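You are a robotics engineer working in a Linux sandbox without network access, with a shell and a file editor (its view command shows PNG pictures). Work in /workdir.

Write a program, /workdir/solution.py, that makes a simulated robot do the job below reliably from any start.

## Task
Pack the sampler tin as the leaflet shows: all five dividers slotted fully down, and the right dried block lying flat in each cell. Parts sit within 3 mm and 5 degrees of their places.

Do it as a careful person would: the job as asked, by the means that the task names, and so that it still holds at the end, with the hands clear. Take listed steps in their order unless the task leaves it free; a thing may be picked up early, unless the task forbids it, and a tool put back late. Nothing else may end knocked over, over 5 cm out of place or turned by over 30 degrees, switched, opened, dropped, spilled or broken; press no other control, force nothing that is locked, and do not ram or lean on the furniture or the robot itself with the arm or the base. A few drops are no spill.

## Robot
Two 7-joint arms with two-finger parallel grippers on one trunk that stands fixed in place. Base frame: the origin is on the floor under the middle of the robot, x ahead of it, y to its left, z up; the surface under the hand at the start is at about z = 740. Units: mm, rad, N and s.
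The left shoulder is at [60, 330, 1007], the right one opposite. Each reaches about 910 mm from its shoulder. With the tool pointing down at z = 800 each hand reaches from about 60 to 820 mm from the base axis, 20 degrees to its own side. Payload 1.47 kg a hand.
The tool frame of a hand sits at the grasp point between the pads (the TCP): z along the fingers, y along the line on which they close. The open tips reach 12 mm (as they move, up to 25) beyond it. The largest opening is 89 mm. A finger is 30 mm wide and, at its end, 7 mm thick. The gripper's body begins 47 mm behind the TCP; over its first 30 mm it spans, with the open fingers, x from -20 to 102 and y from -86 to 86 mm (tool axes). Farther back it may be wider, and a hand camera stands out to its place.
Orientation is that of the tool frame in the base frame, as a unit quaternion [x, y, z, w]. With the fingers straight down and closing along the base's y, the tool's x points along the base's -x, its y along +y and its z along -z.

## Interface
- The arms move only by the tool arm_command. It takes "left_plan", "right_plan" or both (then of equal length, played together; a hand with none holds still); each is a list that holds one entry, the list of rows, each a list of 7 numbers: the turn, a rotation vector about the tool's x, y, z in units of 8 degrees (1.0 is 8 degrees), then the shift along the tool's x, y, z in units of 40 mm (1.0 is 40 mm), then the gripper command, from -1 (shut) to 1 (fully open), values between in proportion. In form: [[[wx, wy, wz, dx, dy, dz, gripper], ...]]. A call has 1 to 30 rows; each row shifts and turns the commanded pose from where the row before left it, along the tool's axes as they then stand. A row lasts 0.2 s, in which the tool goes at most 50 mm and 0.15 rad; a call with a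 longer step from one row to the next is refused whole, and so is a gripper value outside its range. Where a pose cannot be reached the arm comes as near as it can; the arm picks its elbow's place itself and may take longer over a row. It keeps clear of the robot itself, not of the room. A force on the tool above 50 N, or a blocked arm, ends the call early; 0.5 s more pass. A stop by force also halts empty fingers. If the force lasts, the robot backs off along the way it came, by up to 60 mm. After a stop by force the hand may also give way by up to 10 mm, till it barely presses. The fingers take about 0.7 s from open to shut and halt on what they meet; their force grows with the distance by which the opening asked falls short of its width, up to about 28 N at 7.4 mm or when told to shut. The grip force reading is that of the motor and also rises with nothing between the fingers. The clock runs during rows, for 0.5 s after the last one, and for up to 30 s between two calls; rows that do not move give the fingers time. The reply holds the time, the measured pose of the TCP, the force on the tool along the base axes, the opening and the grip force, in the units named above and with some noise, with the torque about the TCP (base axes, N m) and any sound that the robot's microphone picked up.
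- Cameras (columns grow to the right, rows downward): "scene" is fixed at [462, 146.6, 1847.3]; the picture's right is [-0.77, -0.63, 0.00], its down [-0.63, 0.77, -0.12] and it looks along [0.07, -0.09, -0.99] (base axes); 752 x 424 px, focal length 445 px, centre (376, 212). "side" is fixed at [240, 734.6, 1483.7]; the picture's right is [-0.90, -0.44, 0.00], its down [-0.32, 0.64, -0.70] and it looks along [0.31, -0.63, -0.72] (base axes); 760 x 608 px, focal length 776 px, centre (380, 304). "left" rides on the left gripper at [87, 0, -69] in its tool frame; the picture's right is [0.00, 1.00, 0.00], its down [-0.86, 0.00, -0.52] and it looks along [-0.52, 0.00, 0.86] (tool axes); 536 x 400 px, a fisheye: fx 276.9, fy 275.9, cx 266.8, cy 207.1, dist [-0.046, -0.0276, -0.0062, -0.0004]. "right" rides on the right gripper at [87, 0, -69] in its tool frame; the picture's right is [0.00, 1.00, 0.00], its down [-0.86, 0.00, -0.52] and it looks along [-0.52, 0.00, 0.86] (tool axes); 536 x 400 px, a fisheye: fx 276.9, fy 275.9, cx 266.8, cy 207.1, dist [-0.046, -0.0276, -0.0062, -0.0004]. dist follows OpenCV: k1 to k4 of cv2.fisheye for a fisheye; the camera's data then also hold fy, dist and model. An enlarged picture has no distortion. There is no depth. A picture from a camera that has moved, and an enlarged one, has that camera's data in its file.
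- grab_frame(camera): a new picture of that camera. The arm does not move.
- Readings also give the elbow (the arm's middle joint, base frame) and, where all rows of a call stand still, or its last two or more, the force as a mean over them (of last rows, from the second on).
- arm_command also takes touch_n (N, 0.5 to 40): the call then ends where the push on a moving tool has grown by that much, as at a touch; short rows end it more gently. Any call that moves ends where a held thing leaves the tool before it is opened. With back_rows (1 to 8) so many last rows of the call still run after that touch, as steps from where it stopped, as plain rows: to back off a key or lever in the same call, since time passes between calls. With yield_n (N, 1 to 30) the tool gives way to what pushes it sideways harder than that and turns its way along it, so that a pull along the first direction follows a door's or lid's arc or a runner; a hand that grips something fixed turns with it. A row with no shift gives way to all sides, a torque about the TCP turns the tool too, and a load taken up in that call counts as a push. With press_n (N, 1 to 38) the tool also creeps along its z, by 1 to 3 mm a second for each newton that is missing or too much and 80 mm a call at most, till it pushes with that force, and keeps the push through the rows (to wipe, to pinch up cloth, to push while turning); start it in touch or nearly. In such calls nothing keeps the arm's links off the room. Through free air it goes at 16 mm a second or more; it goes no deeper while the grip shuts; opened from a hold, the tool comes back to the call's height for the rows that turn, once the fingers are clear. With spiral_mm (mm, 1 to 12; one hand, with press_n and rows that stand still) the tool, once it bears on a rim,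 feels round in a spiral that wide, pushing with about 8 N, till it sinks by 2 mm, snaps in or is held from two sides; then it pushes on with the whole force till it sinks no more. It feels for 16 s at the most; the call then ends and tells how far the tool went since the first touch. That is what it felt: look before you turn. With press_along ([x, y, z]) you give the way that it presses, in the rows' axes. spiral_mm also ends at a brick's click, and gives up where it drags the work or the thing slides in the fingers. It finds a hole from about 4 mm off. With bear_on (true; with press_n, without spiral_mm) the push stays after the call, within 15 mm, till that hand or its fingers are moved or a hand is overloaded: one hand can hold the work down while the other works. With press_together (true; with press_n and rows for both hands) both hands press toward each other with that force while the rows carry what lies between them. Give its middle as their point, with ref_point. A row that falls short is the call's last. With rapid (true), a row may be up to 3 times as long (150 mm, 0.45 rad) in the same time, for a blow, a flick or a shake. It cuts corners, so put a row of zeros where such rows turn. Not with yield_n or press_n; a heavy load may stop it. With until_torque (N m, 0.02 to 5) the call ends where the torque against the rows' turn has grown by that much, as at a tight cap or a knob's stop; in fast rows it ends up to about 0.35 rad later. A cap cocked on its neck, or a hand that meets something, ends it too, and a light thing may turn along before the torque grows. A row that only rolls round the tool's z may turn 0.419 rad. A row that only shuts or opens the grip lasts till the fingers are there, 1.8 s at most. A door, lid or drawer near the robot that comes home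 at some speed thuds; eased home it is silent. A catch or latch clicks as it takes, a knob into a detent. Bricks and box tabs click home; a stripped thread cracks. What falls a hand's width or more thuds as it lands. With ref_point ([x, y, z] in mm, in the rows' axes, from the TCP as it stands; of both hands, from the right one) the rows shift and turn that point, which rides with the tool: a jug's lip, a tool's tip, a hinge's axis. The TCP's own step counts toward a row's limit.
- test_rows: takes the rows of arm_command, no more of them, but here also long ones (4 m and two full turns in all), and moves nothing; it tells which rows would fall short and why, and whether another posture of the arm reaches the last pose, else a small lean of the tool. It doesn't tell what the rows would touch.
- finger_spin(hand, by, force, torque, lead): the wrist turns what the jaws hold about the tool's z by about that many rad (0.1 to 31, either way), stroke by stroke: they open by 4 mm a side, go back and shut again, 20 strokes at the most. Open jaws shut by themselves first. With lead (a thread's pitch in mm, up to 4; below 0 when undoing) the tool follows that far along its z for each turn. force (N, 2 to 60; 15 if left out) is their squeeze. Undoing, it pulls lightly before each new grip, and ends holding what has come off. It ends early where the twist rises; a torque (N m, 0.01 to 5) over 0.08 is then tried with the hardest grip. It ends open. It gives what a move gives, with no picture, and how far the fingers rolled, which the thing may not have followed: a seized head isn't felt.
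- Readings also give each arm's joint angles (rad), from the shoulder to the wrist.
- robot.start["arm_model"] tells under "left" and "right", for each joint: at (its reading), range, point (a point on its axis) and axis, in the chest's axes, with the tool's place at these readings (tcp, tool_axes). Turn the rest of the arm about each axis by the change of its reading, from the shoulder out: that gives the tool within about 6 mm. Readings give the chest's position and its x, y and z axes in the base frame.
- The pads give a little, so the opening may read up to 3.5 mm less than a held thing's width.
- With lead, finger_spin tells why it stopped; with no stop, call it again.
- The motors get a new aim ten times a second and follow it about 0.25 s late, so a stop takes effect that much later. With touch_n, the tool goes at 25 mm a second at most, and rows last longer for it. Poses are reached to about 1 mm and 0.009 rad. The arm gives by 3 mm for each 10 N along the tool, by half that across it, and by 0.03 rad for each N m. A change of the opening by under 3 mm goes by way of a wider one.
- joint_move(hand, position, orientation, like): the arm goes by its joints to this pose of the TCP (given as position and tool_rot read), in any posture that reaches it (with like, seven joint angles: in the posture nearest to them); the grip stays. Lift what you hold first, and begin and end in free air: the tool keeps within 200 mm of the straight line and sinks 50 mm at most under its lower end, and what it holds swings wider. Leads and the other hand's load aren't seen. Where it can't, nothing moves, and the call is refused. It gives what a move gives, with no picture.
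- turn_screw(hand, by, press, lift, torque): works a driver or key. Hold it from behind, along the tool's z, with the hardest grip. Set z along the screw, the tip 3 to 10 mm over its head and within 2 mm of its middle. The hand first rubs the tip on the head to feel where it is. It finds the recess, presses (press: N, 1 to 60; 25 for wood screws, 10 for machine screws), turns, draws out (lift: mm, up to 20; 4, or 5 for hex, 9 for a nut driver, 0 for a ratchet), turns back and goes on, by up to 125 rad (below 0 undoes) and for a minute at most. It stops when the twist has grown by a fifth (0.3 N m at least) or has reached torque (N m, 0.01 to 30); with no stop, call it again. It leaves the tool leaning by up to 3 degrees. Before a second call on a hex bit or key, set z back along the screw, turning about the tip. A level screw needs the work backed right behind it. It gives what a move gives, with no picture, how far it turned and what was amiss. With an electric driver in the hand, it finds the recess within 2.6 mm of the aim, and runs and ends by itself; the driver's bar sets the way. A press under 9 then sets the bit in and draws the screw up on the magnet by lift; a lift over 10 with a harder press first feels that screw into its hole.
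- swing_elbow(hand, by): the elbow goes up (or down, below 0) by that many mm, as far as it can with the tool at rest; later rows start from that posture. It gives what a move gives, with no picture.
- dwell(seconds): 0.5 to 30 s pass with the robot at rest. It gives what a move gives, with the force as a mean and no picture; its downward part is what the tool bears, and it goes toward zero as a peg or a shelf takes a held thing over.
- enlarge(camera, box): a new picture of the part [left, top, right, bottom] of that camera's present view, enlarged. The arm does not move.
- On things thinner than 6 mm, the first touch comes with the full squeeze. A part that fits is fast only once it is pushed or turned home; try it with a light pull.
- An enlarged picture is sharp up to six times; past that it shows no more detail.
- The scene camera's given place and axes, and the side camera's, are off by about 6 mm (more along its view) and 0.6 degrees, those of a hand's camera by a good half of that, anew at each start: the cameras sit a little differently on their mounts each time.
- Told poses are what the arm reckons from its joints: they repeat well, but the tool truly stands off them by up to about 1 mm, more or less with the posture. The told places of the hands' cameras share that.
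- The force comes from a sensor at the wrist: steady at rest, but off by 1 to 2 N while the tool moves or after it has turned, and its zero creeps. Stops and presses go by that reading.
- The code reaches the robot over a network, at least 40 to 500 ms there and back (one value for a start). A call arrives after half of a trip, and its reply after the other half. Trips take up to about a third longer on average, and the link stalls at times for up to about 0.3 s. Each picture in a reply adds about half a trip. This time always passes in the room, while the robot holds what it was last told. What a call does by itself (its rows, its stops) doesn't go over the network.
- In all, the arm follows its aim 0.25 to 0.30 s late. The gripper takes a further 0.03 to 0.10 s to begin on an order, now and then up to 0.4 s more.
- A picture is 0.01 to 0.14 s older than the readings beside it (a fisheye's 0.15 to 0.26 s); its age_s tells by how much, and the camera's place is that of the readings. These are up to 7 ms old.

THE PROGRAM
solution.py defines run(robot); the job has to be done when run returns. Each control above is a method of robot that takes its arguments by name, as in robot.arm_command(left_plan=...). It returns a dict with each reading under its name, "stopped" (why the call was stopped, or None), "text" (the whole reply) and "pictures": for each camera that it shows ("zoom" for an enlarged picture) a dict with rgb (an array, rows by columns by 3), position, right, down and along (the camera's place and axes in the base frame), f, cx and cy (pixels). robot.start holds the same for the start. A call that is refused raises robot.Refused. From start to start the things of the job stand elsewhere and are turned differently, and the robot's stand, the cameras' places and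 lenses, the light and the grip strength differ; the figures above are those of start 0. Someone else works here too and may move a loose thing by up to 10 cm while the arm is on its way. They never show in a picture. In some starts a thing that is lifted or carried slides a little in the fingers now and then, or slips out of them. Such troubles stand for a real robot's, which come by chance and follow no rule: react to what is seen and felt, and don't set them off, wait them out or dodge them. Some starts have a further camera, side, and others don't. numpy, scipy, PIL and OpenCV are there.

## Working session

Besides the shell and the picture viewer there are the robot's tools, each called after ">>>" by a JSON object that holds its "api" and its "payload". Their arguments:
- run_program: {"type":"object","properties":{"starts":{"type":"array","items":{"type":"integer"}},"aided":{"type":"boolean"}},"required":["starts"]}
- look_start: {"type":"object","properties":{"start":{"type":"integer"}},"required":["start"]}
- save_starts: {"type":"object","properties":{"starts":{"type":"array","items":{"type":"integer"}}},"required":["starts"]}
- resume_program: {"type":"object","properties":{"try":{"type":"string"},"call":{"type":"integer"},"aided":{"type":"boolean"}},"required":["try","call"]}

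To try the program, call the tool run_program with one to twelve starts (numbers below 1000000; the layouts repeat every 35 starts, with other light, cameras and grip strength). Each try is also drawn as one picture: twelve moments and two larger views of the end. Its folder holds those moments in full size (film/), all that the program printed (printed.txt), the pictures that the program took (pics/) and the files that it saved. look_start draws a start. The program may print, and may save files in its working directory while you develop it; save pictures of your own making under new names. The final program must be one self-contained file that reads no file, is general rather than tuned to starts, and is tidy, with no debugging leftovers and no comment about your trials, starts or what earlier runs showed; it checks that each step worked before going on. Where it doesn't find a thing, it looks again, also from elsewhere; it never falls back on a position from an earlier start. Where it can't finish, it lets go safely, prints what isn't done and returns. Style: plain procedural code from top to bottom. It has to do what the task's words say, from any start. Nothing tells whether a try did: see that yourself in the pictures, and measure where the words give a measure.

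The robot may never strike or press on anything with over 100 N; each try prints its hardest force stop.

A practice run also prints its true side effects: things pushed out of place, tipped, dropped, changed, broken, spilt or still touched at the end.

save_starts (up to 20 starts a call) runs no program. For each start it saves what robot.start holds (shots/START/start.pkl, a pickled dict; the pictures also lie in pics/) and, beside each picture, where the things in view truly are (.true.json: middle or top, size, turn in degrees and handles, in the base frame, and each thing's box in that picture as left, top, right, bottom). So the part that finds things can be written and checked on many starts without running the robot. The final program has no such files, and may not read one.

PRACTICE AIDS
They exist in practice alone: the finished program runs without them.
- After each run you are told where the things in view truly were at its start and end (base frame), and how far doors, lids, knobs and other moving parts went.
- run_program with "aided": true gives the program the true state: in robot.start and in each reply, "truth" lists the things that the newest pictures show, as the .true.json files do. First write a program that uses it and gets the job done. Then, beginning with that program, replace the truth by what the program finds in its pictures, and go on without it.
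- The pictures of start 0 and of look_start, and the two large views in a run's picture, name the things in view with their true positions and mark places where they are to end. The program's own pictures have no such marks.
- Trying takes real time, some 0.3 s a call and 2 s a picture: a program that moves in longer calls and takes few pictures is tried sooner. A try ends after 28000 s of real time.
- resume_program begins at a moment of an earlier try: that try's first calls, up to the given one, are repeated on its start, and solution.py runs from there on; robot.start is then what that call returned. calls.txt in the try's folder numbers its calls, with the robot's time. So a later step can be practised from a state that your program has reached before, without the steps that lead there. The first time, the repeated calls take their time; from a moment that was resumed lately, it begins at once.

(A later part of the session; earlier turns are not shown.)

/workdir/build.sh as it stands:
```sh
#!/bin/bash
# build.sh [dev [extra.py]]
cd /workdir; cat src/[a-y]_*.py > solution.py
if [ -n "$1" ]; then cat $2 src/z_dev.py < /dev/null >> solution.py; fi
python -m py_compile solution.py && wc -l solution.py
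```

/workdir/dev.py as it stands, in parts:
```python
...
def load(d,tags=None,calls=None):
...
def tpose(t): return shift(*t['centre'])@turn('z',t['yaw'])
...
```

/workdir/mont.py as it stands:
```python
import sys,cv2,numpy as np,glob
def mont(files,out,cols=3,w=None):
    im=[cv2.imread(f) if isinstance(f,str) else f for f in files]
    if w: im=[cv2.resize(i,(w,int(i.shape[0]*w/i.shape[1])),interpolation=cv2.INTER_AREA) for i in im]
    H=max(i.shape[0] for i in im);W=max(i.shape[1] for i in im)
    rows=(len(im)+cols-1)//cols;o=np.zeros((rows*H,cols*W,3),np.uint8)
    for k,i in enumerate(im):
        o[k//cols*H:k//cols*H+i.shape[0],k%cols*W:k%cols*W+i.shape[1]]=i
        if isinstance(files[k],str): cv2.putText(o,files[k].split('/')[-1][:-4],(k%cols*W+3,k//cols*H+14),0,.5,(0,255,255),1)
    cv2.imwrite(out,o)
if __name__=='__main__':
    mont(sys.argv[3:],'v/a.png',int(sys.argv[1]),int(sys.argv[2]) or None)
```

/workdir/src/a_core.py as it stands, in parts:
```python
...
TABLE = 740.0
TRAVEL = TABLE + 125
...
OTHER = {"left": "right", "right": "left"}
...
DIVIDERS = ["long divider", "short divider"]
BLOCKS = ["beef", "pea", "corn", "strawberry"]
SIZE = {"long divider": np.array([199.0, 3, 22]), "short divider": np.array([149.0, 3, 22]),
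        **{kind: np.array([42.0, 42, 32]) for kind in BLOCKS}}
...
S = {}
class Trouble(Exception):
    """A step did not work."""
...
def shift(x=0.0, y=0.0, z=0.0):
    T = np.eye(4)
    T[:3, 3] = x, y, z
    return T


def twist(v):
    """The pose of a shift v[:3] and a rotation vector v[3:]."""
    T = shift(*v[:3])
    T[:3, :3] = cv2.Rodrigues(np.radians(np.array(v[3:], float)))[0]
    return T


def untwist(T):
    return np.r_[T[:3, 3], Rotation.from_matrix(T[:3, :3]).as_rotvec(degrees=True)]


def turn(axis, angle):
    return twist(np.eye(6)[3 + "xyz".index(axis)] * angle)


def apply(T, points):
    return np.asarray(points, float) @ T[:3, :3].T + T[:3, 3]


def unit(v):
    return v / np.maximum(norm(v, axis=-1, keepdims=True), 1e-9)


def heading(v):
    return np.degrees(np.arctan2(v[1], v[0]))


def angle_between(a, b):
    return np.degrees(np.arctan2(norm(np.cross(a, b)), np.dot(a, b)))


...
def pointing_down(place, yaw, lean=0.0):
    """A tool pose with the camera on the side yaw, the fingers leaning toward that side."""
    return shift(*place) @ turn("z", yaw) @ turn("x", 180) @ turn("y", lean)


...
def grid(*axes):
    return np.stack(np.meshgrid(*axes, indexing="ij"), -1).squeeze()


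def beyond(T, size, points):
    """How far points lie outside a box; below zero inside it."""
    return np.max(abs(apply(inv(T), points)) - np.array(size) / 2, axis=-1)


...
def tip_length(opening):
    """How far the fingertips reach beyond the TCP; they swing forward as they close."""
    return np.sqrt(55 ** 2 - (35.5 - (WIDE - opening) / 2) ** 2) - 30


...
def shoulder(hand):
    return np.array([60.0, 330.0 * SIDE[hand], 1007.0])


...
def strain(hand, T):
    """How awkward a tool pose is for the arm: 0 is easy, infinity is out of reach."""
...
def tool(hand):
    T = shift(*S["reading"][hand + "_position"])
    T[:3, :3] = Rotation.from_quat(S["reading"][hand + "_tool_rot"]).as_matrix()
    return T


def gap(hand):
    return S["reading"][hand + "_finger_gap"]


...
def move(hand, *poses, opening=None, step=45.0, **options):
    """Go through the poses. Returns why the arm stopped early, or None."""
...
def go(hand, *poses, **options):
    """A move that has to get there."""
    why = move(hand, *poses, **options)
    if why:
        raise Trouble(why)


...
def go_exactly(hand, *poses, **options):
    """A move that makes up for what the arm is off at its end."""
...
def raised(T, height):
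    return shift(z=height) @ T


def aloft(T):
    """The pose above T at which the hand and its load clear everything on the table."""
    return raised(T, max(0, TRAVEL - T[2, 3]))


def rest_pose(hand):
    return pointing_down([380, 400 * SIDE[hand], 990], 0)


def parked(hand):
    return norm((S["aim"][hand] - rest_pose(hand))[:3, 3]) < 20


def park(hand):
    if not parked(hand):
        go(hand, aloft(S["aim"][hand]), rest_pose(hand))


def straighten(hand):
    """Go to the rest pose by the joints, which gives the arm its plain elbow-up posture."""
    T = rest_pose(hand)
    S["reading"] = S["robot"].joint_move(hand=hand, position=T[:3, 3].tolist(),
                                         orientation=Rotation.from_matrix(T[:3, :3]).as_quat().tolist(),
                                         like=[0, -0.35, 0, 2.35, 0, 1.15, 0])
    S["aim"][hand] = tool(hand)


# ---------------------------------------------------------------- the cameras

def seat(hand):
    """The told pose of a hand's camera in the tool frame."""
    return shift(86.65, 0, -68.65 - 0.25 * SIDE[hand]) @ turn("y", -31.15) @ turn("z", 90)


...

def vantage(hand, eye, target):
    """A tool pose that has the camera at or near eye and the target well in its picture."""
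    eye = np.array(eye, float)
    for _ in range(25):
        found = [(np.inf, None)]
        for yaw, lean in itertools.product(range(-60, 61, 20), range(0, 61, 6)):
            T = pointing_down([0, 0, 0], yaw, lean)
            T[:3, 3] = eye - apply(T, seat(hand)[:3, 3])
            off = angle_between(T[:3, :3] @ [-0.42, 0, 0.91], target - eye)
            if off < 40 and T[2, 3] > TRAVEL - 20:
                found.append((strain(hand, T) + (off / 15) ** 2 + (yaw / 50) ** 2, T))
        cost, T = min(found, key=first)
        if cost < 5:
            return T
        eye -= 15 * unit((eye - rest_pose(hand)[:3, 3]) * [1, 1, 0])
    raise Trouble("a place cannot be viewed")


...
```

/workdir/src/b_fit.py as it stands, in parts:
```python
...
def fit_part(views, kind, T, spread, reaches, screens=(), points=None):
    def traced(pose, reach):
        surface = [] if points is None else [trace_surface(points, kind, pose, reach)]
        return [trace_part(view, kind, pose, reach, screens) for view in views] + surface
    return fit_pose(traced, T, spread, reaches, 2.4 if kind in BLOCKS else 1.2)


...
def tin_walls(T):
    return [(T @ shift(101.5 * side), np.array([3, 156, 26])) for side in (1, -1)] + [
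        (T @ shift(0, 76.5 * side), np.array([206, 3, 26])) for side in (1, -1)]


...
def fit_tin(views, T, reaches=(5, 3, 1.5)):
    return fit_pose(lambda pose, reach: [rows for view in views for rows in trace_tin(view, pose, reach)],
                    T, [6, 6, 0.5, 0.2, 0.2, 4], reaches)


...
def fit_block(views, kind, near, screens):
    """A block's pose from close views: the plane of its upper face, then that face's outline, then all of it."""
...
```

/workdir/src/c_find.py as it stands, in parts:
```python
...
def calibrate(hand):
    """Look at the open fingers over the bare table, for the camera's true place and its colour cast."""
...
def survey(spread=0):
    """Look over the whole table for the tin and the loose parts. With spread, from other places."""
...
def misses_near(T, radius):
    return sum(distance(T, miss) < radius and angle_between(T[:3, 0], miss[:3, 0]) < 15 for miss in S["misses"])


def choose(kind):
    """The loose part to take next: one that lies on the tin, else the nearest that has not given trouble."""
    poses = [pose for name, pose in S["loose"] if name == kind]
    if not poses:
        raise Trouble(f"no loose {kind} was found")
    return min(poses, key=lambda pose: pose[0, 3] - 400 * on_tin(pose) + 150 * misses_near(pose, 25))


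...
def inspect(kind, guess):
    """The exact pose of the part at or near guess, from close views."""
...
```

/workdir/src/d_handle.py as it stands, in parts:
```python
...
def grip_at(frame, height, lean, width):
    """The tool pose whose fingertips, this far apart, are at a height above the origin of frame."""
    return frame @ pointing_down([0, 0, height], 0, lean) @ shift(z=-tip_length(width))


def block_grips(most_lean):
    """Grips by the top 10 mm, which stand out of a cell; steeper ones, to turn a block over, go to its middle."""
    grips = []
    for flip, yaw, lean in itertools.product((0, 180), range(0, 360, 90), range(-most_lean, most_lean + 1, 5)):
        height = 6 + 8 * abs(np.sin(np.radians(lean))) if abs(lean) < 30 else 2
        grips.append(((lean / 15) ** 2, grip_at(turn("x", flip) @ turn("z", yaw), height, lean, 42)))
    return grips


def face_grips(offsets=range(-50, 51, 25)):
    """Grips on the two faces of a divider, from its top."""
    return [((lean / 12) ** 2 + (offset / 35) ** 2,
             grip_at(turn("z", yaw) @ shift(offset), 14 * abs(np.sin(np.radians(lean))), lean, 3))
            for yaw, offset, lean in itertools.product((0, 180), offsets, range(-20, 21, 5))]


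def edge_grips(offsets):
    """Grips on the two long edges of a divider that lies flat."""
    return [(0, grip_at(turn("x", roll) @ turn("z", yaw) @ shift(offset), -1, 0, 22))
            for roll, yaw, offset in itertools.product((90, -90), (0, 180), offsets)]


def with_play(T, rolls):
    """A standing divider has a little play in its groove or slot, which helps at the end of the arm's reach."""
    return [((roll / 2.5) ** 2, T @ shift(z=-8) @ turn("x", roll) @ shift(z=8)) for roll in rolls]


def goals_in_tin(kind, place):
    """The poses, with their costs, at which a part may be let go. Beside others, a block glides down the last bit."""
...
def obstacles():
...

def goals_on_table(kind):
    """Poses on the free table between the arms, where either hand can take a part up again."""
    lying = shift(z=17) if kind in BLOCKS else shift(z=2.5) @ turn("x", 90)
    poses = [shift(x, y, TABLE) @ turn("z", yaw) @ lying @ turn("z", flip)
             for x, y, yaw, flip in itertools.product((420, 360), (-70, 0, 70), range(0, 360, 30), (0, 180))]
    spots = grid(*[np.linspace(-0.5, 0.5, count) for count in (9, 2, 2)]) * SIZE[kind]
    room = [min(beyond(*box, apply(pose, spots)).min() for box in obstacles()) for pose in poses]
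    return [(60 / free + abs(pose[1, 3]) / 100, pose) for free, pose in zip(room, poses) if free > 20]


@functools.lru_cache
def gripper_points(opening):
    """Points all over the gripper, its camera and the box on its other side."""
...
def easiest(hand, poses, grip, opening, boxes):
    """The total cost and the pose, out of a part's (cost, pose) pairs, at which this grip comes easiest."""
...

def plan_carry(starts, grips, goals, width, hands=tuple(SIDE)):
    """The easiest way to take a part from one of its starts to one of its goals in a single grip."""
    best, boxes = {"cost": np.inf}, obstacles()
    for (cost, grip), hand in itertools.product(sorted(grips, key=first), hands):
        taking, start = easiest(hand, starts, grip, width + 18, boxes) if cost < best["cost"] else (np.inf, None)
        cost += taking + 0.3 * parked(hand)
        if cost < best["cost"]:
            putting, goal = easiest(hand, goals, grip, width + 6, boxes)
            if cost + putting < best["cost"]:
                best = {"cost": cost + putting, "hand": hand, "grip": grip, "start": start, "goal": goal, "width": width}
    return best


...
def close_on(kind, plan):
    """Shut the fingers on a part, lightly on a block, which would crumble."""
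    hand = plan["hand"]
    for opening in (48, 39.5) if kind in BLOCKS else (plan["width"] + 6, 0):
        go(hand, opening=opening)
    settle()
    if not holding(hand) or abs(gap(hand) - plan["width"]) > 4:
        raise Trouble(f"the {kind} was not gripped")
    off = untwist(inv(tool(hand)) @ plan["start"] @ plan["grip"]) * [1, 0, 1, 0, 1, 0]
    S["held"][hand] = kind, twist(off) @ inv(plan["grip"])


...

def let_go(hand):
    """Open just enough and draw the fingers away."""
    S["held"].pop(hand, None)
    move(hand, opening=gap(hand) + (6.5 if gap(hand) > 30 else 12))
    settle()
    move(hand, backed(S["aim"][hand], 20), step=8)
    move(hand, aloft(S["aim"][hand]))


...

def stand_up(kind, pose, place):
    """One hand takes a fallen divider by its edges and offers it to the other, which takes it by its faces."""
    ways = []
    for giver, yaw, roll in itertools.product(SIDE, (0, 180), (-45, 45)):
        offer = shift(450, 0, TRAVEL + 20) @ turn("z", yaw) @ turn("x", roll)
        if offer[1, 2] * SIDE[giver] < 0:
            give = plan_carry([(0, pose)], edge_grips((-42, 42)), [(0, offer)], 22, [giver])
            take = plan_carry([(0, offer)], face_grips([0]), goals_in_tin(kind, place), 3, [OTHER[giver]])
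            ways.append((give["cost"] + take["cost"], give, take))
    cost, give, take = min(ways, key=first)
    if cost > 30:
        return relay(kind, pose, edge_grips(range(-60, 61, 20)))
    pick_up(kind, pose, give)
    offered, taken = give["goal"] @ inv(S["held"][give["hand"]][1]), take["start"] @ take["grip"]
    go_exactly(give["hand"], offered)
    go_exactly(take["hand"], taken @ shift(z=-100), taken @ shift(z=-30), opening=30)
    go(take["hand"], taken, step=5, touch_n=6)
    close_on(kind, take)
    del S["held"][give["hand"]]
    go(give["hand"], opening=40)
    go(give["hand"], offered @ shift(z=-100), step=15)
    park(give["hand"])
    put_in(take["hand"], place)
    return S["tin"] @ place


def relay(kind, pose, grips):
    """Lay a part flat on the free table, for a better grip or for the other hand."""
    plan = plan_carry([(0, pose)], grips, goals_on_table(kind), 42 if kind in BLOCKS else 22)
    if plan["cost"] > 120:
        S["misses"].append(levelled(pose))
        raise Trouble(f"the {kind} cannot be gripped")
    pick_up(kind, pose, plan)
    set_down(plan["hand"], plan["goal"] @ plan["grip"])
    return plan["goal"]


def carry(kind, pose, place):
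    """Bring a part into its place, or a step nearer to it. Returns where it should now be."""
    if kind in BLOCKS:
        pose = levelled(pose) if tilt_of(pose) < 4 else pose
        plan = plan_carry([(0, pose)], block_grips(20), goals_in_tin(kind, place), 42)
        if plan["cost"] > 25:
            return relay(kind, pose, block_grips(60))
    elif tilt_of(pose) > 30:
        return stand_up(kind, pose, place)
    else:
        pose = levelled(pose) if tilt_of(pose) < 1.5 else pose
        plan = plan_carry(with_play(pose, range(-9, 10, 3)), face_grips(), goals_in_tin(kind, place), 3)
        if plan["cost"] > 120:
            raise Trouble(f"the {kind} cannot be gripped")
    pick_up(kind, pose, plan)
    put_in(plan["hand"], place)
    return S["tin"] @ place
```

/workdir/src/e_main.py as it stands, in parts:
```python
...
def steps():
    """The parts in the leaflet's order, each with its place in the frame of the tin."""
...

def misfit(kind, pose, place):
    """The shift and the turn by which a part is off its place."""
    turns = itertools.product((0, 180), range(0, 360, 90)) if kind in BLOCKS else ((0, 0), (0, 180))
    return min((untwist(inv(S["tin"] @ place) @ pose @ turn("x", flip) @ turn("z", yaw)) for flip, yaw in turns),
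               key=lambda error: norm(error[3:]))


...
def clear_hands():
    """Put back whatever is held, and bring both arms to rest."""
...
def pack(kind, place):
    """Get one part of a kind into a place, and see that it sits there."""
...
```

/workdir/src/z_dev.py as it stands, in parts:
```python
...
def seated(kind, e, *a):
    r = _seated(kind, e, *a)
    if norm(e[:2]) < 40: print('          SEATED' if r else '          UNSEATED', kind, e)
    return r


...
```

View /workdir/runs/010_start14/film.png

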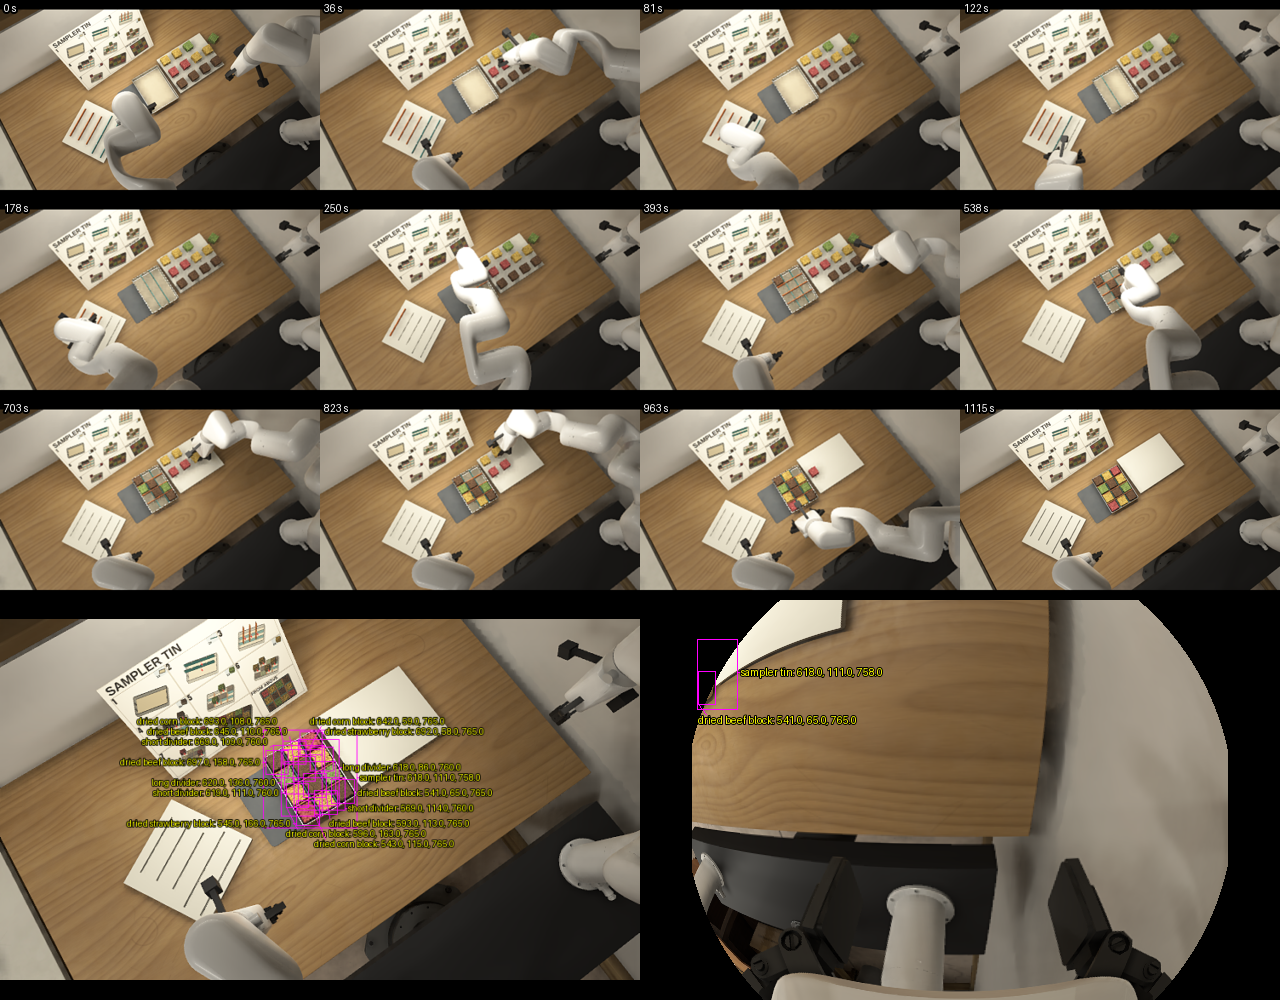

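```bash
cd /workdir && cat > ed.py <<'E'
"tiny editing helpers"
import glob,re
def _find(text):
    fs=[f for f in sorted(glob.glob('/workdir/src/*.py')) if text in open(f).read()]
    assert fs,'not found: '+text[:70]
    return fs[0]
def rep(a,b):
    f=_find(a);s=open(f).read();assert s.count(a)==1,'twice: '+a[:70];open(f,'w').write(s.replace(a,b))
def fn(name,new):
    f=_find('\ndef %s('%name);s=open(f).read();a=s.index('\ndef %s('%name)+1
    m=re.search(r'\n\n\n',s[a:]);b=a+m.start() if m else len(s)-1
    open(f,'w').write(s[:a]+new.strip('\n')+s[b:] if new else s[:a-3]+s[b:])
E
python - <<'E'
from ed import *
fn('rest_pose','''def rest_pose(hand):
    return pointing_down([390, 340 * SIDE[hand], 990], 0)''')
fn('straighten','')
fn('park','''def park(hand):
    """Go to the rest pose, the last part by the joints, which keeps the elbow from swinging out sideways."""
    if parked(hand):
        return
    rest, outward = rest_pose(hand), heading(S["aim"][hand][:3, 3] - shoulder(hand))
    if S["aim"][hand][2, 3] < TRAVEL + 60:
        go(hand, aloft(S["aim"][hand]), shift(*shoulder(hand)) @ turn("z", outward) @ pointing_down([520, 0, -70], 0))
    try:
        S["reading"] = S["robot"].joint_move(hand=hand, position=rest[:3, 3].tolist(), like=[0, -0.4, 0, 2.4, 0, 1.2, 0],
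                                             orientation=Rotation.from_matrix(rest[:3, :3]).as_quat().tolist())
    except S["robot"].Refused:
        S["reading"] = S["robot"].swing_elbow(hand=hand, by=100)
    S["aim"][hand] = tool(hand)
    if not parked(hand):
        go(hand, rest)''')
fn('vantage','''def vantage(hand, eye, target):
    """A tool pose, in the plane of the arm, that has the camera at or near eye and the target well in its picture."""
    eye = np.array(eye, float)
    for _ in range(25):
        found = [(np.inf, None)]
        for lean in range(0, 61, 4):
            T = pointing_down([0, 0, 0], heading(eye - shoulder(hand)), lean)
            T[:3, 3] = eye - apply(T, seat(hand)[:3, 3])
            off = angle_between(T[:3, :3] @ [-0.34, 0, 0.94], target - eye)
            if off < 42 and T[2, 3] > TRAVEL - 20:
                found.append((strain(hand, T) + (off / 20) ** 2, T))
        cost, T = min(found, key=first)
        if cost < 5:
            return T
        eye += 15 * unit(([560, 250 * SIDE[hand], 0] - eye) * [1, 1, 0])
    raise Trouble("a place cannot be viewed")''')
fn('block_grips','''def block_grips():
    """Grips on a block from all sides: by the 10 mm that stand out of a cell or, to turn it over, by its middle."""
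    grips = []
    for rotation, lean in itertools.product(Rotation.create_group("O").as_rotvec(degrees=True), range(-45, 46, 5)):
        frame = twist([0, 0, 0, *rotation])
        _, width, height = SIZE["beef"] @ abs(frame[:3, :3])
        for cost, level in ((0, height / 2 - 10 + 8 * abs(np.sin(np.radians(lean)))), (2, 2)):
            grips.append(((lean / 15) ** 2 + cost, grip_at(frame, level, lean, width)))
    return grips''')
rep('''def with_play(''','''def width_in(kind, grip):
    return round(SIZE[kind] @ abs(grip[:3, 1]))


def with_play(''')
fn('goals_on_table','''def goals_on_table(kind):
    """Poses on the free table between the arms, where either hand can take a part up again; flat if possible."""
    flat = [(0, turn("x", roll + 90 * (kind in DIVIDERS))) for roll in (0, 180)]
    on_edge = [(20, turn(axis, roll)) for axis in "xy" for roll in (90, -90) if kind in BLOCKS]
    goals, boxes, body = [], obstacles(), grid(*[np.linspace(-0.5, 0.5, count) for count in (9, 2, 2)]) * SIZE[kind]
    for (cost, lying), yaw in itertools.product(flat + on_edge, range(0, 360, 45)):
        poses = [shift(x, y, TABLE + 1 + SIZE[kind] @ abs(lying[2, :3]) / 2) @ turn("z", yaw) @ lying
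                 for x in (430, 390, 350) for y in (0, -70, 70)]
        goals.append((cost, max(poses, key=lambda T: min([70] + [beyond(*box, apply(T, body)).min() for box in boxes]))))
    return goals''')
fn('plan_carry','''def plan_carry(kind, starts, grips, goals, hands=tuple(SIDE)):
    """The easiest way to take a part from one of its starts to one of its goals in a single grip."""
    best, boxes = {"cost": np.inf}, obstacles()
    for (cost, grip), hand in itertools.product(sorted(grips, key=first), hands):
        width = width_in(kind, grip)
        cost, start = easiest(hand, starts, grip, width + 18, boxes, cost + 0.3 * parked(hand), best["cost"])
        cost, goal = easiest(hand, goals, grip, width + 6, boxes, cost, best["cost"])
        if cost < best["cost"]:
            best = {"cost": cost, "hand": hand, "grip": grip, "start": start, "goal": goal, "width": width}
    return best''')
fn('easiest','''def easiest(hand, poses, grip, opening, boxes, spent=0, limit=np.inf):
    """Out of a part's (cost, pose) pairs, the one at which this grip comes easiest, with all costs added up."""
    best = (limit, None)
    for cost, pose in sorted(poses, key=first):
        T = pose @ grip
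        if spent + cost >= best[0] or T[2, 2] > -0.48:
            continue
        cost += spent + strain(hand, T) + strain(hand, aloft(T)) / 4
        if cost < best[0]:
            points = apply(T, gripper_points(opening))
            room = min([points[:, 2].min() - TABLE + 2] + [beyond(*box, points).min() for box in boxes])
            cost += (1 / (1 + room) if room > 0.3 else 30 - 10 * room) + 4 * misses_near(T, 10)
            best = min(best, (cost, pose), key=first)
    return best''')
rep('''    for opening in (48, 39.5) if kind in BLOCKS else (plan["width"] + 6, 0):''','''    for opening in plan["width"] + 6, plan["width"] - 2.5 if kind in BLOCKS else 0:''')
rep('gap(hand) > 30 else','gap(hand) > 15 else')
rep('''plan_carry([(0, pose)], edge_grips((-42, 42)), [(0, offer)], 22, [giver])''','''plan_carry(kind, [(0, pose)], edge_grips((-42, 42)), [(0, offer)], [giver])''')
rep('''plan_carry([(0, offer)], face_grips([0]), goals_in_tin(kind, place), 3, [OTHER[giver]])''','''plan_carry(kind, [(0, offer)], face_grips([0]), goals_in_tin(kind, place), [OTHER[giver]])''')
rep('''plan_carry([(0, pose)], grips, goals_on_table(kind), 42 if kind in BLOCKS else 22)''','''plan_carry(kind, [(0, pose)], grips, goals_on_table(kind))''')
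rep('''plan_carry([(0, pose)], block_grips(20), goals_in_tin(kind, place), 42)''','''plan_carry(kind, [(0, pose)], [grip for grip in block_grips() if grip[0] < 2], goals_in_tin(kind, place))''')
rep('block_grips(60)','block_grips()')
rep('''plan_carry(with_play(pose, range(-9, 10, 3)), face_grips(), goals_in_tin(kind, place), 3)''','''plan_carry(kind, with_play(pose, range(-9, 10, 3)), face_grips(), goals_in_tin(kind, place))''')
rep('''            let_go(hand)
            straighten(hand)''','''            let_go(hand)
            park(hand)''')
rep('''            straighten(hand)
            calibrate(hand)''','''            park(hand)
            calibrate(hand)''')
rep('''def stand_up(''','''def nudge(point, force, motion):
    """Rest the shut fingertips on a part at this point, and draw it along by a motion."""
    poses = [(strain(hand, T) + strain(hand, aloft(T)) + (lean / 10) ** 2 + parked(hand), hand, T)
             for hand in SIDE for lean in range(0, 31, 5)
             for T in [pointing_down(point, heading(point - shoulder(hand)), lean) @ shift(13 * (lean > 0), 0, -tip_length(0))]]
    _, hand, T = min(poses, key=first)
    park(OTHER[hand])
    go_exactly(hand, aloft(T), raised(T, 10), opening=0)
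    move(hand, raised(T, -12), step=0.8, touch_n=force)
    move(hand, motion @ S["aim"][hand], step=0.8, touch_n=8)
    go(hand, aloft(S["aim"][hand]), step=20)


def stand_up(''')
fn('misfit','''def misfit(kind, pose, place):
    """The shift and the turn by which a part is off its place."""
    turns = itertools.product((0, 180), range(0, 360, 90)) if kind in BLOCKS else ((0, 0), (0, 180))
    return min((untwist(inv(S["tin"] @ place) @ pose @ turn("x", flip) @ turn("z", yaw)) for flip, yaw in turns),
               key=lambda error: norm(error[3:]))''')
fn('seated','''def seated(kind, error, ease=1.0):
    """Whether a part that is off by this error is down in its place; ease widens the limits."""
    if kind in BLOCKS:
        return norm(error[:2]) < 2.1 * ease and abs(error[5]) < 3.5 * ease and abs(error[2]) < 3 and norm(error[3:5]) < 7
    high_end = error[2] + SIZE[kind][0] / 2 * abs(np.radians(error[4]))
    return norm(error[:2]) < 2.8 and norm(error[[3, 5]]) < 3 and high_end < 1.6 * ease ** 2


def correct(kind, pose, place):
    """Press a divider down at its higher end, or draw a block to the middle of its cell."""
    error, goal = misfit(kind, pose, place), S["tin"] @ place
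    if kind in BLOCKS:
        nudge(pose[:3, 3] + [0, 0, 16], 2.5, goal @ inv(goal @ twist(error * [1, 1, 0, 0, 0, 1])))
    else:
        end = -np.sign(error[4]) * 0.2 * SIZE[kind][0] * (abs(error[4]) > 1)
        nudge(apply(goal @ twist(error), [end, 0, 11]), 12, np.eye(4))
    return goal''')
fn('pack','''def pack(kind, place, guess=None):
    """Get one part of a kind into a place, and see that it sits there."""
    failures = corrections = 0
    for _ in range(18):
        try:
            if failures and guess is None:
                survey(45 * ((failures - 1) % 3))
            pose = inspect(kind, choose(kind) if guess is None else guess)
            error = misfit(kind, pose, place)
            if seated(kind, error, 1 + 0.1 * corrections):
                S["packed"].append((kind, place))
                return
            if seated(kind, error, 3) and corrections < 4:
                guess, corrections = correct(kind, pose, place), corrections + 1
            else:
                guess, corrections = carry(kind, pose, place), 0
        except Trouble as trouble:
            print(f"trying again: {trouble}")
            guess, failures = None, failures + 1
            clear_hands()
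    raise Trouble(f"a {kind} could not be packed")''')
rep("    if norm(e[:2]) < 40: print(","    if norm(e[:2]) < 40 and a != (3,): print(")
E
cat > t1.py <<'E'
from dev import *
# seated-block refits against truth
R={}
for d in sys.argv[1:]:
  L=pickle.load(open(d+'/log.pkl','rb'));V=load(d,('inspect',));Z=[i for i,v in enumerate(V) if 'dist' not in v]
  for j in range(0,len(Z),3):
    close=[V[i] for i in Z[j:j+3]];wide=[V[i-1] for i in Z[j:j+3]];S.update(L[close[0]['call']-1][2]['state'])
    if len(S['packed'])>16: continue
    kind,place=steps()[len(S['packed'])]
    if kind=='pea': continue
    tr=[t for t in wide[0]['truth'] if kind in t['name'] and norm(t['centre']-(S['tin']@place)[:3,3])<6 and t['tilt']<2]
    if not tr: continue
    tin=tpose([t for t in wide[0]['truth'] if 'tin' in t['name']][0]);c=np.array(tr[0]['centre'])
    T1=fit_tin(wide,S['tin'])[1];T2=fit_tin(wide+close,S['tin'])[1]
    sc=tin_walls(T1)+[(T1@p,SIZE[n]) for n,p in S['packed']]
    A=fit_block(close,kind,T1@place,sc)[1];B=fit_part(close,kind,T1@place,[3,3,.3,.1,.1,3],(5,3,3),sc)[1]
    out=unit((c-shoulder(close[0]['camera']))*[1,1,0]);F=np.c_[out,np.cross([0,0,1],out)]
    for n,e in dict(free=A[:3,3]-c,tight=B[:3,3]-c,tin=(T1-tin)[:3,3],tin2=(T2-tin)[:3,3],relfree=A[:3,3]-c-(T1-tin)[:3,3],reltight=B[:3,3]-c-(T1-tin)[:3,3],diff=(A-B)[:3,3]).items(): R.setdefault(n,[]).append(e@F)
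for n,e in R.items(): print(n,len(e),np.mean(e,0),np.std(e,0),abs(np.array(e)).max(0))
E
python t1.py runs/010*; ./build.sh dev; rm -rf runs/*/pics
```

```text
free 17 [0.24 0.23] [0.52 0.67] [1.07 2.08]
tight 17 [0.27 0.12] [0.5  0.41] [1.14 0.77]
tin 17 [0.38 0.55] [0.75 0.38] [1.37 1.3 ]
tin2 17 [0.37 0.5 ] [0.75 0.38] [1.31 1.26]
relfree 17 [-0.14 -0.32] [0.63 0.81] [1.14 1.91]
reltight 17 [-0.11 -0.43] [0.51 0.52] [1.08 1.5 ]
diff 17 [-0.03  0.11] [0.27 0.41] [0.8  1.65]
1147 solution.py
```

>>> {"api": "run_program", "payload": {"starts": [1,11,18,41,48], "aided": true}}

```text
start 1: the program ran to its end; ended at 1224 s after 1048 calls; force stops 0; side effects: none; picture: runs/011_start1/film.png
truly, at the start (base frame, mm): sampler tin middle [657.0, 58.0, 758.0], turned 179.0 degrees; long divider middle [596.0, 336.0, 758.0], turned -85.0 degrees; long divider middle [641.0, 340.0, 758.0], turned -85.0 degrees; short divider middle [686.0, 344.0, 758.0], turned -85.0 degrees; short divider middle [731.0, 348.0, 758.0], turned -85.0 degrees; short divider middle [775.0, 352.0, 758.0], turned -85.0 degrees; dried beef block middle [612.0, -117.0, 771.0], turned -88.0 degrees; dried beef block middle [612.0, -189.0, 771.0], turned -89.0 degrees; dried beef block middle [612.0, -261.0, 771.0], turned -93.0 degrees; dried beef block middle [628.0, -383.0, 763.0], turned 93.0 degrees; dried strawberry block middle [686.0, -117.0, 771.0], turned -91.0 degrees; dried strawberry block middle [686.0, -189.0, 771.0], turned -90.0 degrees; dried corn block middle [686.0, -261.0, 771.0], turned -86.0 degrees; dried corn block middle [686.0, -333.0, 771.0], turned -93.0 degrees; dried corn block middle [760.0, -117.0, 771.0], turned -93.0 degrees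; dried corn block middle [760.0, -189.0, 771.0], turned -93.0 degrees
truly, at the end (base frame, mm): sampler tin middle [658.0, 58.0, 758.0], turned 178.0 degrees; long divider middle [659.0, 83.0, 760.0], turned 178.0 degrees; long divider middle [657.0, 33.0, 760.0], turned 178.0 degrees; short divider middle [659.0, 58.0, 760.0], turned 88.0 degrees; short divider middle [708.0, 56.0, 760.0], turned -92.0 degrees; short divider middle [608.0, 59.0, 760.0], turned 88.0 degrees; dried beef block middle [735.0, 105.0, 765.0], turned -92.0 degrees; dried beef block middle [683.0, 58.0, 765.0], turned -92.0 degrees; dried beef block middle [634.0, 60.0, 765.0], turned -92.0 degrees; dried beef block middle [580.0, 10.0, 765.0], turned 179.0 degrees; dried strawberry block middle [583.0, 111.0, 765.0], turned -92.0 degrees; dried strawberry block middle [731.0, 7.0, 765.0], turned 180.0 degrees; dried corn block middle [582.0, 61.0, 765.0], turned 88.0 degrees; dried corn block middle [635.0, 110.0, 765.0], turned 178.0 degrees; dried corn block middle [681.0, 8.0, 765.0], turned -91.0 degrees; dried corn block middle [733.0, 57.0, 765.0], turned -93.0 degrees

start 11: the program ran to its end; ended at 1155 s after 904 calls; force stops 0; side effects: none; picture: runs/011_start11/film.png
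truly, at the start (base frame, mm): sampler tin middle [587.0, 26.0, 758.0], turned -100.0 degrees; long divider middle [550.0, 294.0, 758.0], turned -93.0 degrees; long divider middle [595.0, 291.0, 758.0], turned -93.0 degrees; short divider middle [639.0, 289.0, 758.0], turned -93.0 degrees; short divider middle [684.0, 287.0, 758.0], turned -93.0 degrees; short divider middle [729.0, 285.0, 758.0], turned -93.0 degrees; dried beef block middle [544.0, -171.0, 771.0], turned -88.0 degrees; dried beef block middle [544.0, -243.0, 771.0], turned -88.0 degrees; dried beef block middle [545.0, -315.0, 771.0], turned -93.0 degrees; dried beef block middle [546.0, -387.0, 771.0], turned -88.0 degrees; dried strawberry block middle [618.0, -170.0, 771.0], turned -91.0 degrees; dried strawberry block middle [618.0, -242.0, 771.0], turned -90.0 degrees; dried corn block middle [619.0, -314.0, 771.0], turned -86.0 degrees; dried corn block middle [620.0, -386.0, 771.0], turned -93.0 degrees; dried corn block middle [692.0, -169.0, 771.0], turned -92.0 degrees; dried corn block middle [692.0, -241.0, 771.0], turned -93.0 degrees
truly, at the end (base frame, mm): sampler tin middle [590.0, 33.0, 758.0], turned -101.0 degrees; long divider middle [565.0, 38.0, 760.0], turned 79.0 degrees; long divider middle [614.0, 29.0, 760.0], turned 79.0 degrees; short divider middle [590.0, 34.0, 760.0], turned 169.0 degrees; short divider middle [599.0, 83.0, 760.0], turned 169.0 degrees; short divider middle [580.0, -15.0, 760.0], turned 169.0 degrees; dried beef block middle [595.0, 59.0, 765.0], turned -11.0 degrees; dried beef block middle [585.0, 8.0, 765.0], turned -100.0 degrees; dried beef block middle [553.0, 118.0, 765.0], turned 170.0 degrees; dried beef block middle [626.0, -51.0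, 765.0], turned -100.0 degrees; dried strawberry block middle [526.0, -31.0, 765.0], turned -100.0 degrees; dried strawberry block middle [654.0, 97.0, 765.0], turned -100.0 degrees; dried corn block middle [575.0, -42.0, 765.0], turned -100.0 degrees; dried corn block middle [536.0, 17.0, 765.0], turned 77.0 degrees; dried corn block middle [645.0, 48.0, 765.0], turned -99.0 degrees; dried corn block middle [605.0, 107.0, 765.0], turned -102.0 degrees

start 18: the program ran to its end; ended at 1053 s after 916 calls; force stops 0; side effects: none; picture: runs/011_start18/film.png
truly, at the start (base frame, mm): sampler tin middle [579.0, 76.0, 758.0], turned -5.0 degrees; long divider middle [553.0, 330.0, 758.0], turned -64.0 degrees; long divider middle [593.0, 350.0, 758.0], turned -64.0 degrees; short divider middle [634.0, 370.0, 758.0], turned -64.0 degrees; short divider middle [674.0, 390.0, 758.0], turned -64.0 degrees; short divider middle [715.0, 409.0, 758.0], turned -64.0 degrees; dried beef block middle [567.0, -65.0, 765.0], turned 95.0 degrees; dried beef block middle [556.0, -196.0, 771.0], turned -85.0 degrees; dried beef block middle [561.0, -267.0, 771.0], turned -90.0 degrees; dried beef block middle [565.0, -339.0, 771.0], turned -85.0 degrees; dried strawberry block middle [626.0, -119.0, 771.0], turned -88.0 degrees; dried strawberry block middle [630.0, -191.0, 771.0], turned -87.0 degrees; dried corn block middle [634.0, -263.0, 771.0], turned -83.0 degrees; dried corn block middle [639.0, -335.0, 771.0], turned -90.0 degrees; dried corn block middle [699.0, -115.0, 771.0], turned -89.0 degrees; dried corn block middle [704.0, -186.0, 771.0], turned -90.0 degrees
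truly, at the end (base frame, mm): sampler tin middle [579.0, 76.0, 758.0], turned -5.0 degrees; long divider middle [581.0, 101.0, 760.0], turned -5.0 degrees; long divider middle [577.0, 52.0, 760.0], turned -5.0 degrees; short divider middle [579.0, 77.0, 760.0], turned -95.0 degrees; short divider middle [629.0, 72.0, 760.0], turned -95.0 degrees; short divider middle [529.0, 81.0, 760.0], turned -96.0 degrees; dried beef block middle [499.0, 33.0, 765.0], turned 85.0 degrees; dried beef block middle [659.0, 120.0, 765.0], turned -5.0 degrees; dried beef block middle [555.0, 79.0, 765.0], turned 175.0 degrees; dried beef block middle [606.0, 74.0, 765.0], turned -96.0 degrees; dried strawberry block middle [510.0, 134.0, 765.0], turned 174.0 degrees; dried strawberry block middle [651.0, 20.0, 765.0], turned 176.0 degrees; dried corn block middle [560.0, 128.0, 765.0], turned 172.0 degrees; dried corn block middle [504.0, 84.0, 765.0], turned -94.0 degrees; dried corn block middle [654.0, 70.0, 765.0], turned 176.0 degrees; dried corn block middle [600.0, 23.0, 765.0], turned -93.0 degrees

start 41: the program ran to its end; ended at 1113 s after 845 calls; force stops 0; side effects: none; picture: runs/011_start41/film.png
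truly, at the start (base frame, mm): sampler tin middle [584.0, 71.0, 758.0], turned 172.0 degrees; long divider middle [546.0, 362.0, 758.0], turned -94.0 degrees; long divider middle [590.0, 358.0, 758.0], turned -94.0 degrees; short divider middle [635.0, 355.0, 758.0], turned -94.0 degrees; short divider middle [680.0, 352.0, 758.0], turned -94.0 degrees; short divider middle [725.0, 348.0, 758.0], turned -94.0 degrees; dried beef block middle [568.0, -128.0, 771.0], turned -83.0 degrees; dried beef block middle [575.0, -200.0, 771.0], turned -83.0 degrees; dried beef block middle [582.0, -272.0, 771.0], turned -88.0 degrees; dried beef block middle [589.0, -343.0, 771.0], turned -83.0 degrees; dried strawberry block middle [642.0, -121.0, 771.0], turned -86.0 degrees; dried strawberry block middle [649.0, -193.0, 771.0], turned -85.0 degrees; dried corn block middle [656.0, -265.0, 771.0], turned -81.0 degrees; dried corn block middle [663.0, -336.0, 771.0], turned -88.0 degrees; dried corn block middle [704.0, -84.0, 771.0], turned 71.0 degrees; dried corn block middle [723.0, -186.0, 771.0], turned -88.0 degrees
truly, at the end (base frame, mm): sampler tin middle [584.0, 72.0, 758.0], turned 172.0 degrees; long divider middle [588.0, 98.0, 760.0], turned 172.0 degrees; long divider middle [580.0, 48.0, 760.0], turned 172.0 degrees; short divider middle [584.0, 73.0, 760.0], turned 82.0 degrees; short divider middle [633.0, 66.0, 760.0], turned 82.0 degrees; short divider middle [534.0, 80.0, 760.0], turned 82.0 degrees; dried beef block middle [666.0, 111.0, 765.0], turned -98.0 degrees; dried beef block middle [559.0, 77.0, 765.0], turned 171.0 degrees; dried beef block middle [610.0, 69.0, 765.0], turned -7.0 degrees; dried beef block middle [501.0, 34.0, 765.0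], turned -8.0 degrees; dried strawberry block middle [516.0, 134.0, 765.0], turned 170.0 degrees; dried strawberry block middle [651.0, 12.0, 765.0], turned -99.0 degrees; dried corn block middle [566.0, 128.0, 765.0], turned -97.0 degrees; dried corn block middle [508.0, 84.0, 765.0], turned 174.0 degrees; dried corn block middle [660.0, 62.0, 765.0], turned 81.0 degrees; dried corn block middle [602.0, 20.0, 765.0], turned -98.0 degrees

start 48: the program ran to its end; ended at 1339 s after 1053 calls; force stops 0; side effects: none; picture: runs/011_start48/film.png
truly, at the start (base frame, mm): sampler tin middle [616.0, 165.0, 758.0], turned -90.0 degrees; long divider middle [541.0, 426.0, 758.0], turned -89.0 degrees; long divider middle [586.0, 427.0, 758.0], turned -89.0 degrees; short divider middle [631.0, 428.0, 758.0], turned -89.0 degrees; short divider middle [676.0, 429.0, 758.0], turned -89.0 degrees; short divider middle [721.0, 430.0, 758.0], turned -89.0 degrees; dried beef block middle [552.0, -29.0, 771.0], turned -80.0 degrees; dried beef block middle [562.0, -100.0, 771.0], turned -80.0 degrees; dried beef block middle [573.0, -171.0, 771.0], turned -85.0 degrees; dried beef block middle [583.0, -242.0, 771.0], turned -80.0 degrees; dried strawberry block middle [628.0, -3.0, 771.0], turned -146.0 degrees; dried strawberry block middle [636.0, -89.0, 771.0], turned -82.0 degrees; dried corn block middle [646.0, -161.0, 771.0], turned -78.0 degrees; dried corn block middle [658.0, -248.0, 771.0], turned -169.0 degrees; dried corn block middle [699.0, -8.0, 771.0], turned -84.0 degrees; dried corn block middle [709.0, -79.0, 771.0], turned -85.0 degrees
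truly, at the end (base frame, mm): sampler tin middle [598.0, 166.0, 758.0], turned -88.0 degrees; long divider middle [573.0, 165.0, 760.0], turned 92.0 degrees; long divider middle [623.0, 167.0, 760.0], turned 92.0 degrees; short divider middle [598.0, 166.0, 760.0], turned -178.0 degrees; short divider middle [596.0, 216.0, 760.0], turned -177.0 degrees; short divider middle [600.0, 116.0, 760.0], turned -178.0 degrees; dried beef block middle [545.0, 240.0, 765.0], turned -88.0 degrees; dried beef block middle [599.0, 140.0, 765.0], turned -88.0 degrees; dried beef block middle [598.0, 192.0, 765.0], turned -88.0 degrees; dried beef block middle [652.0, 93.0, 765.0], turned 3.0 degrees; dried strawberry block middle [551.0, 89.0, 765.0], turned -177.0 degrees; dried strawberry block middle [644.0, 243.0, 765.0], turned -88.0 degrees; dried corn block middle [548.0, 140.0, 765.0], turned 2.0 degrees; dried corn block middle [600.0, 89.0, 765.0], turned 4.0 degrees; dried corn block middle [596.0, 242.0, 765.0], turned -176.0 degrees; dried corn block middle [647.0, 193.0, 765.0], turned -178.0 degrees
```

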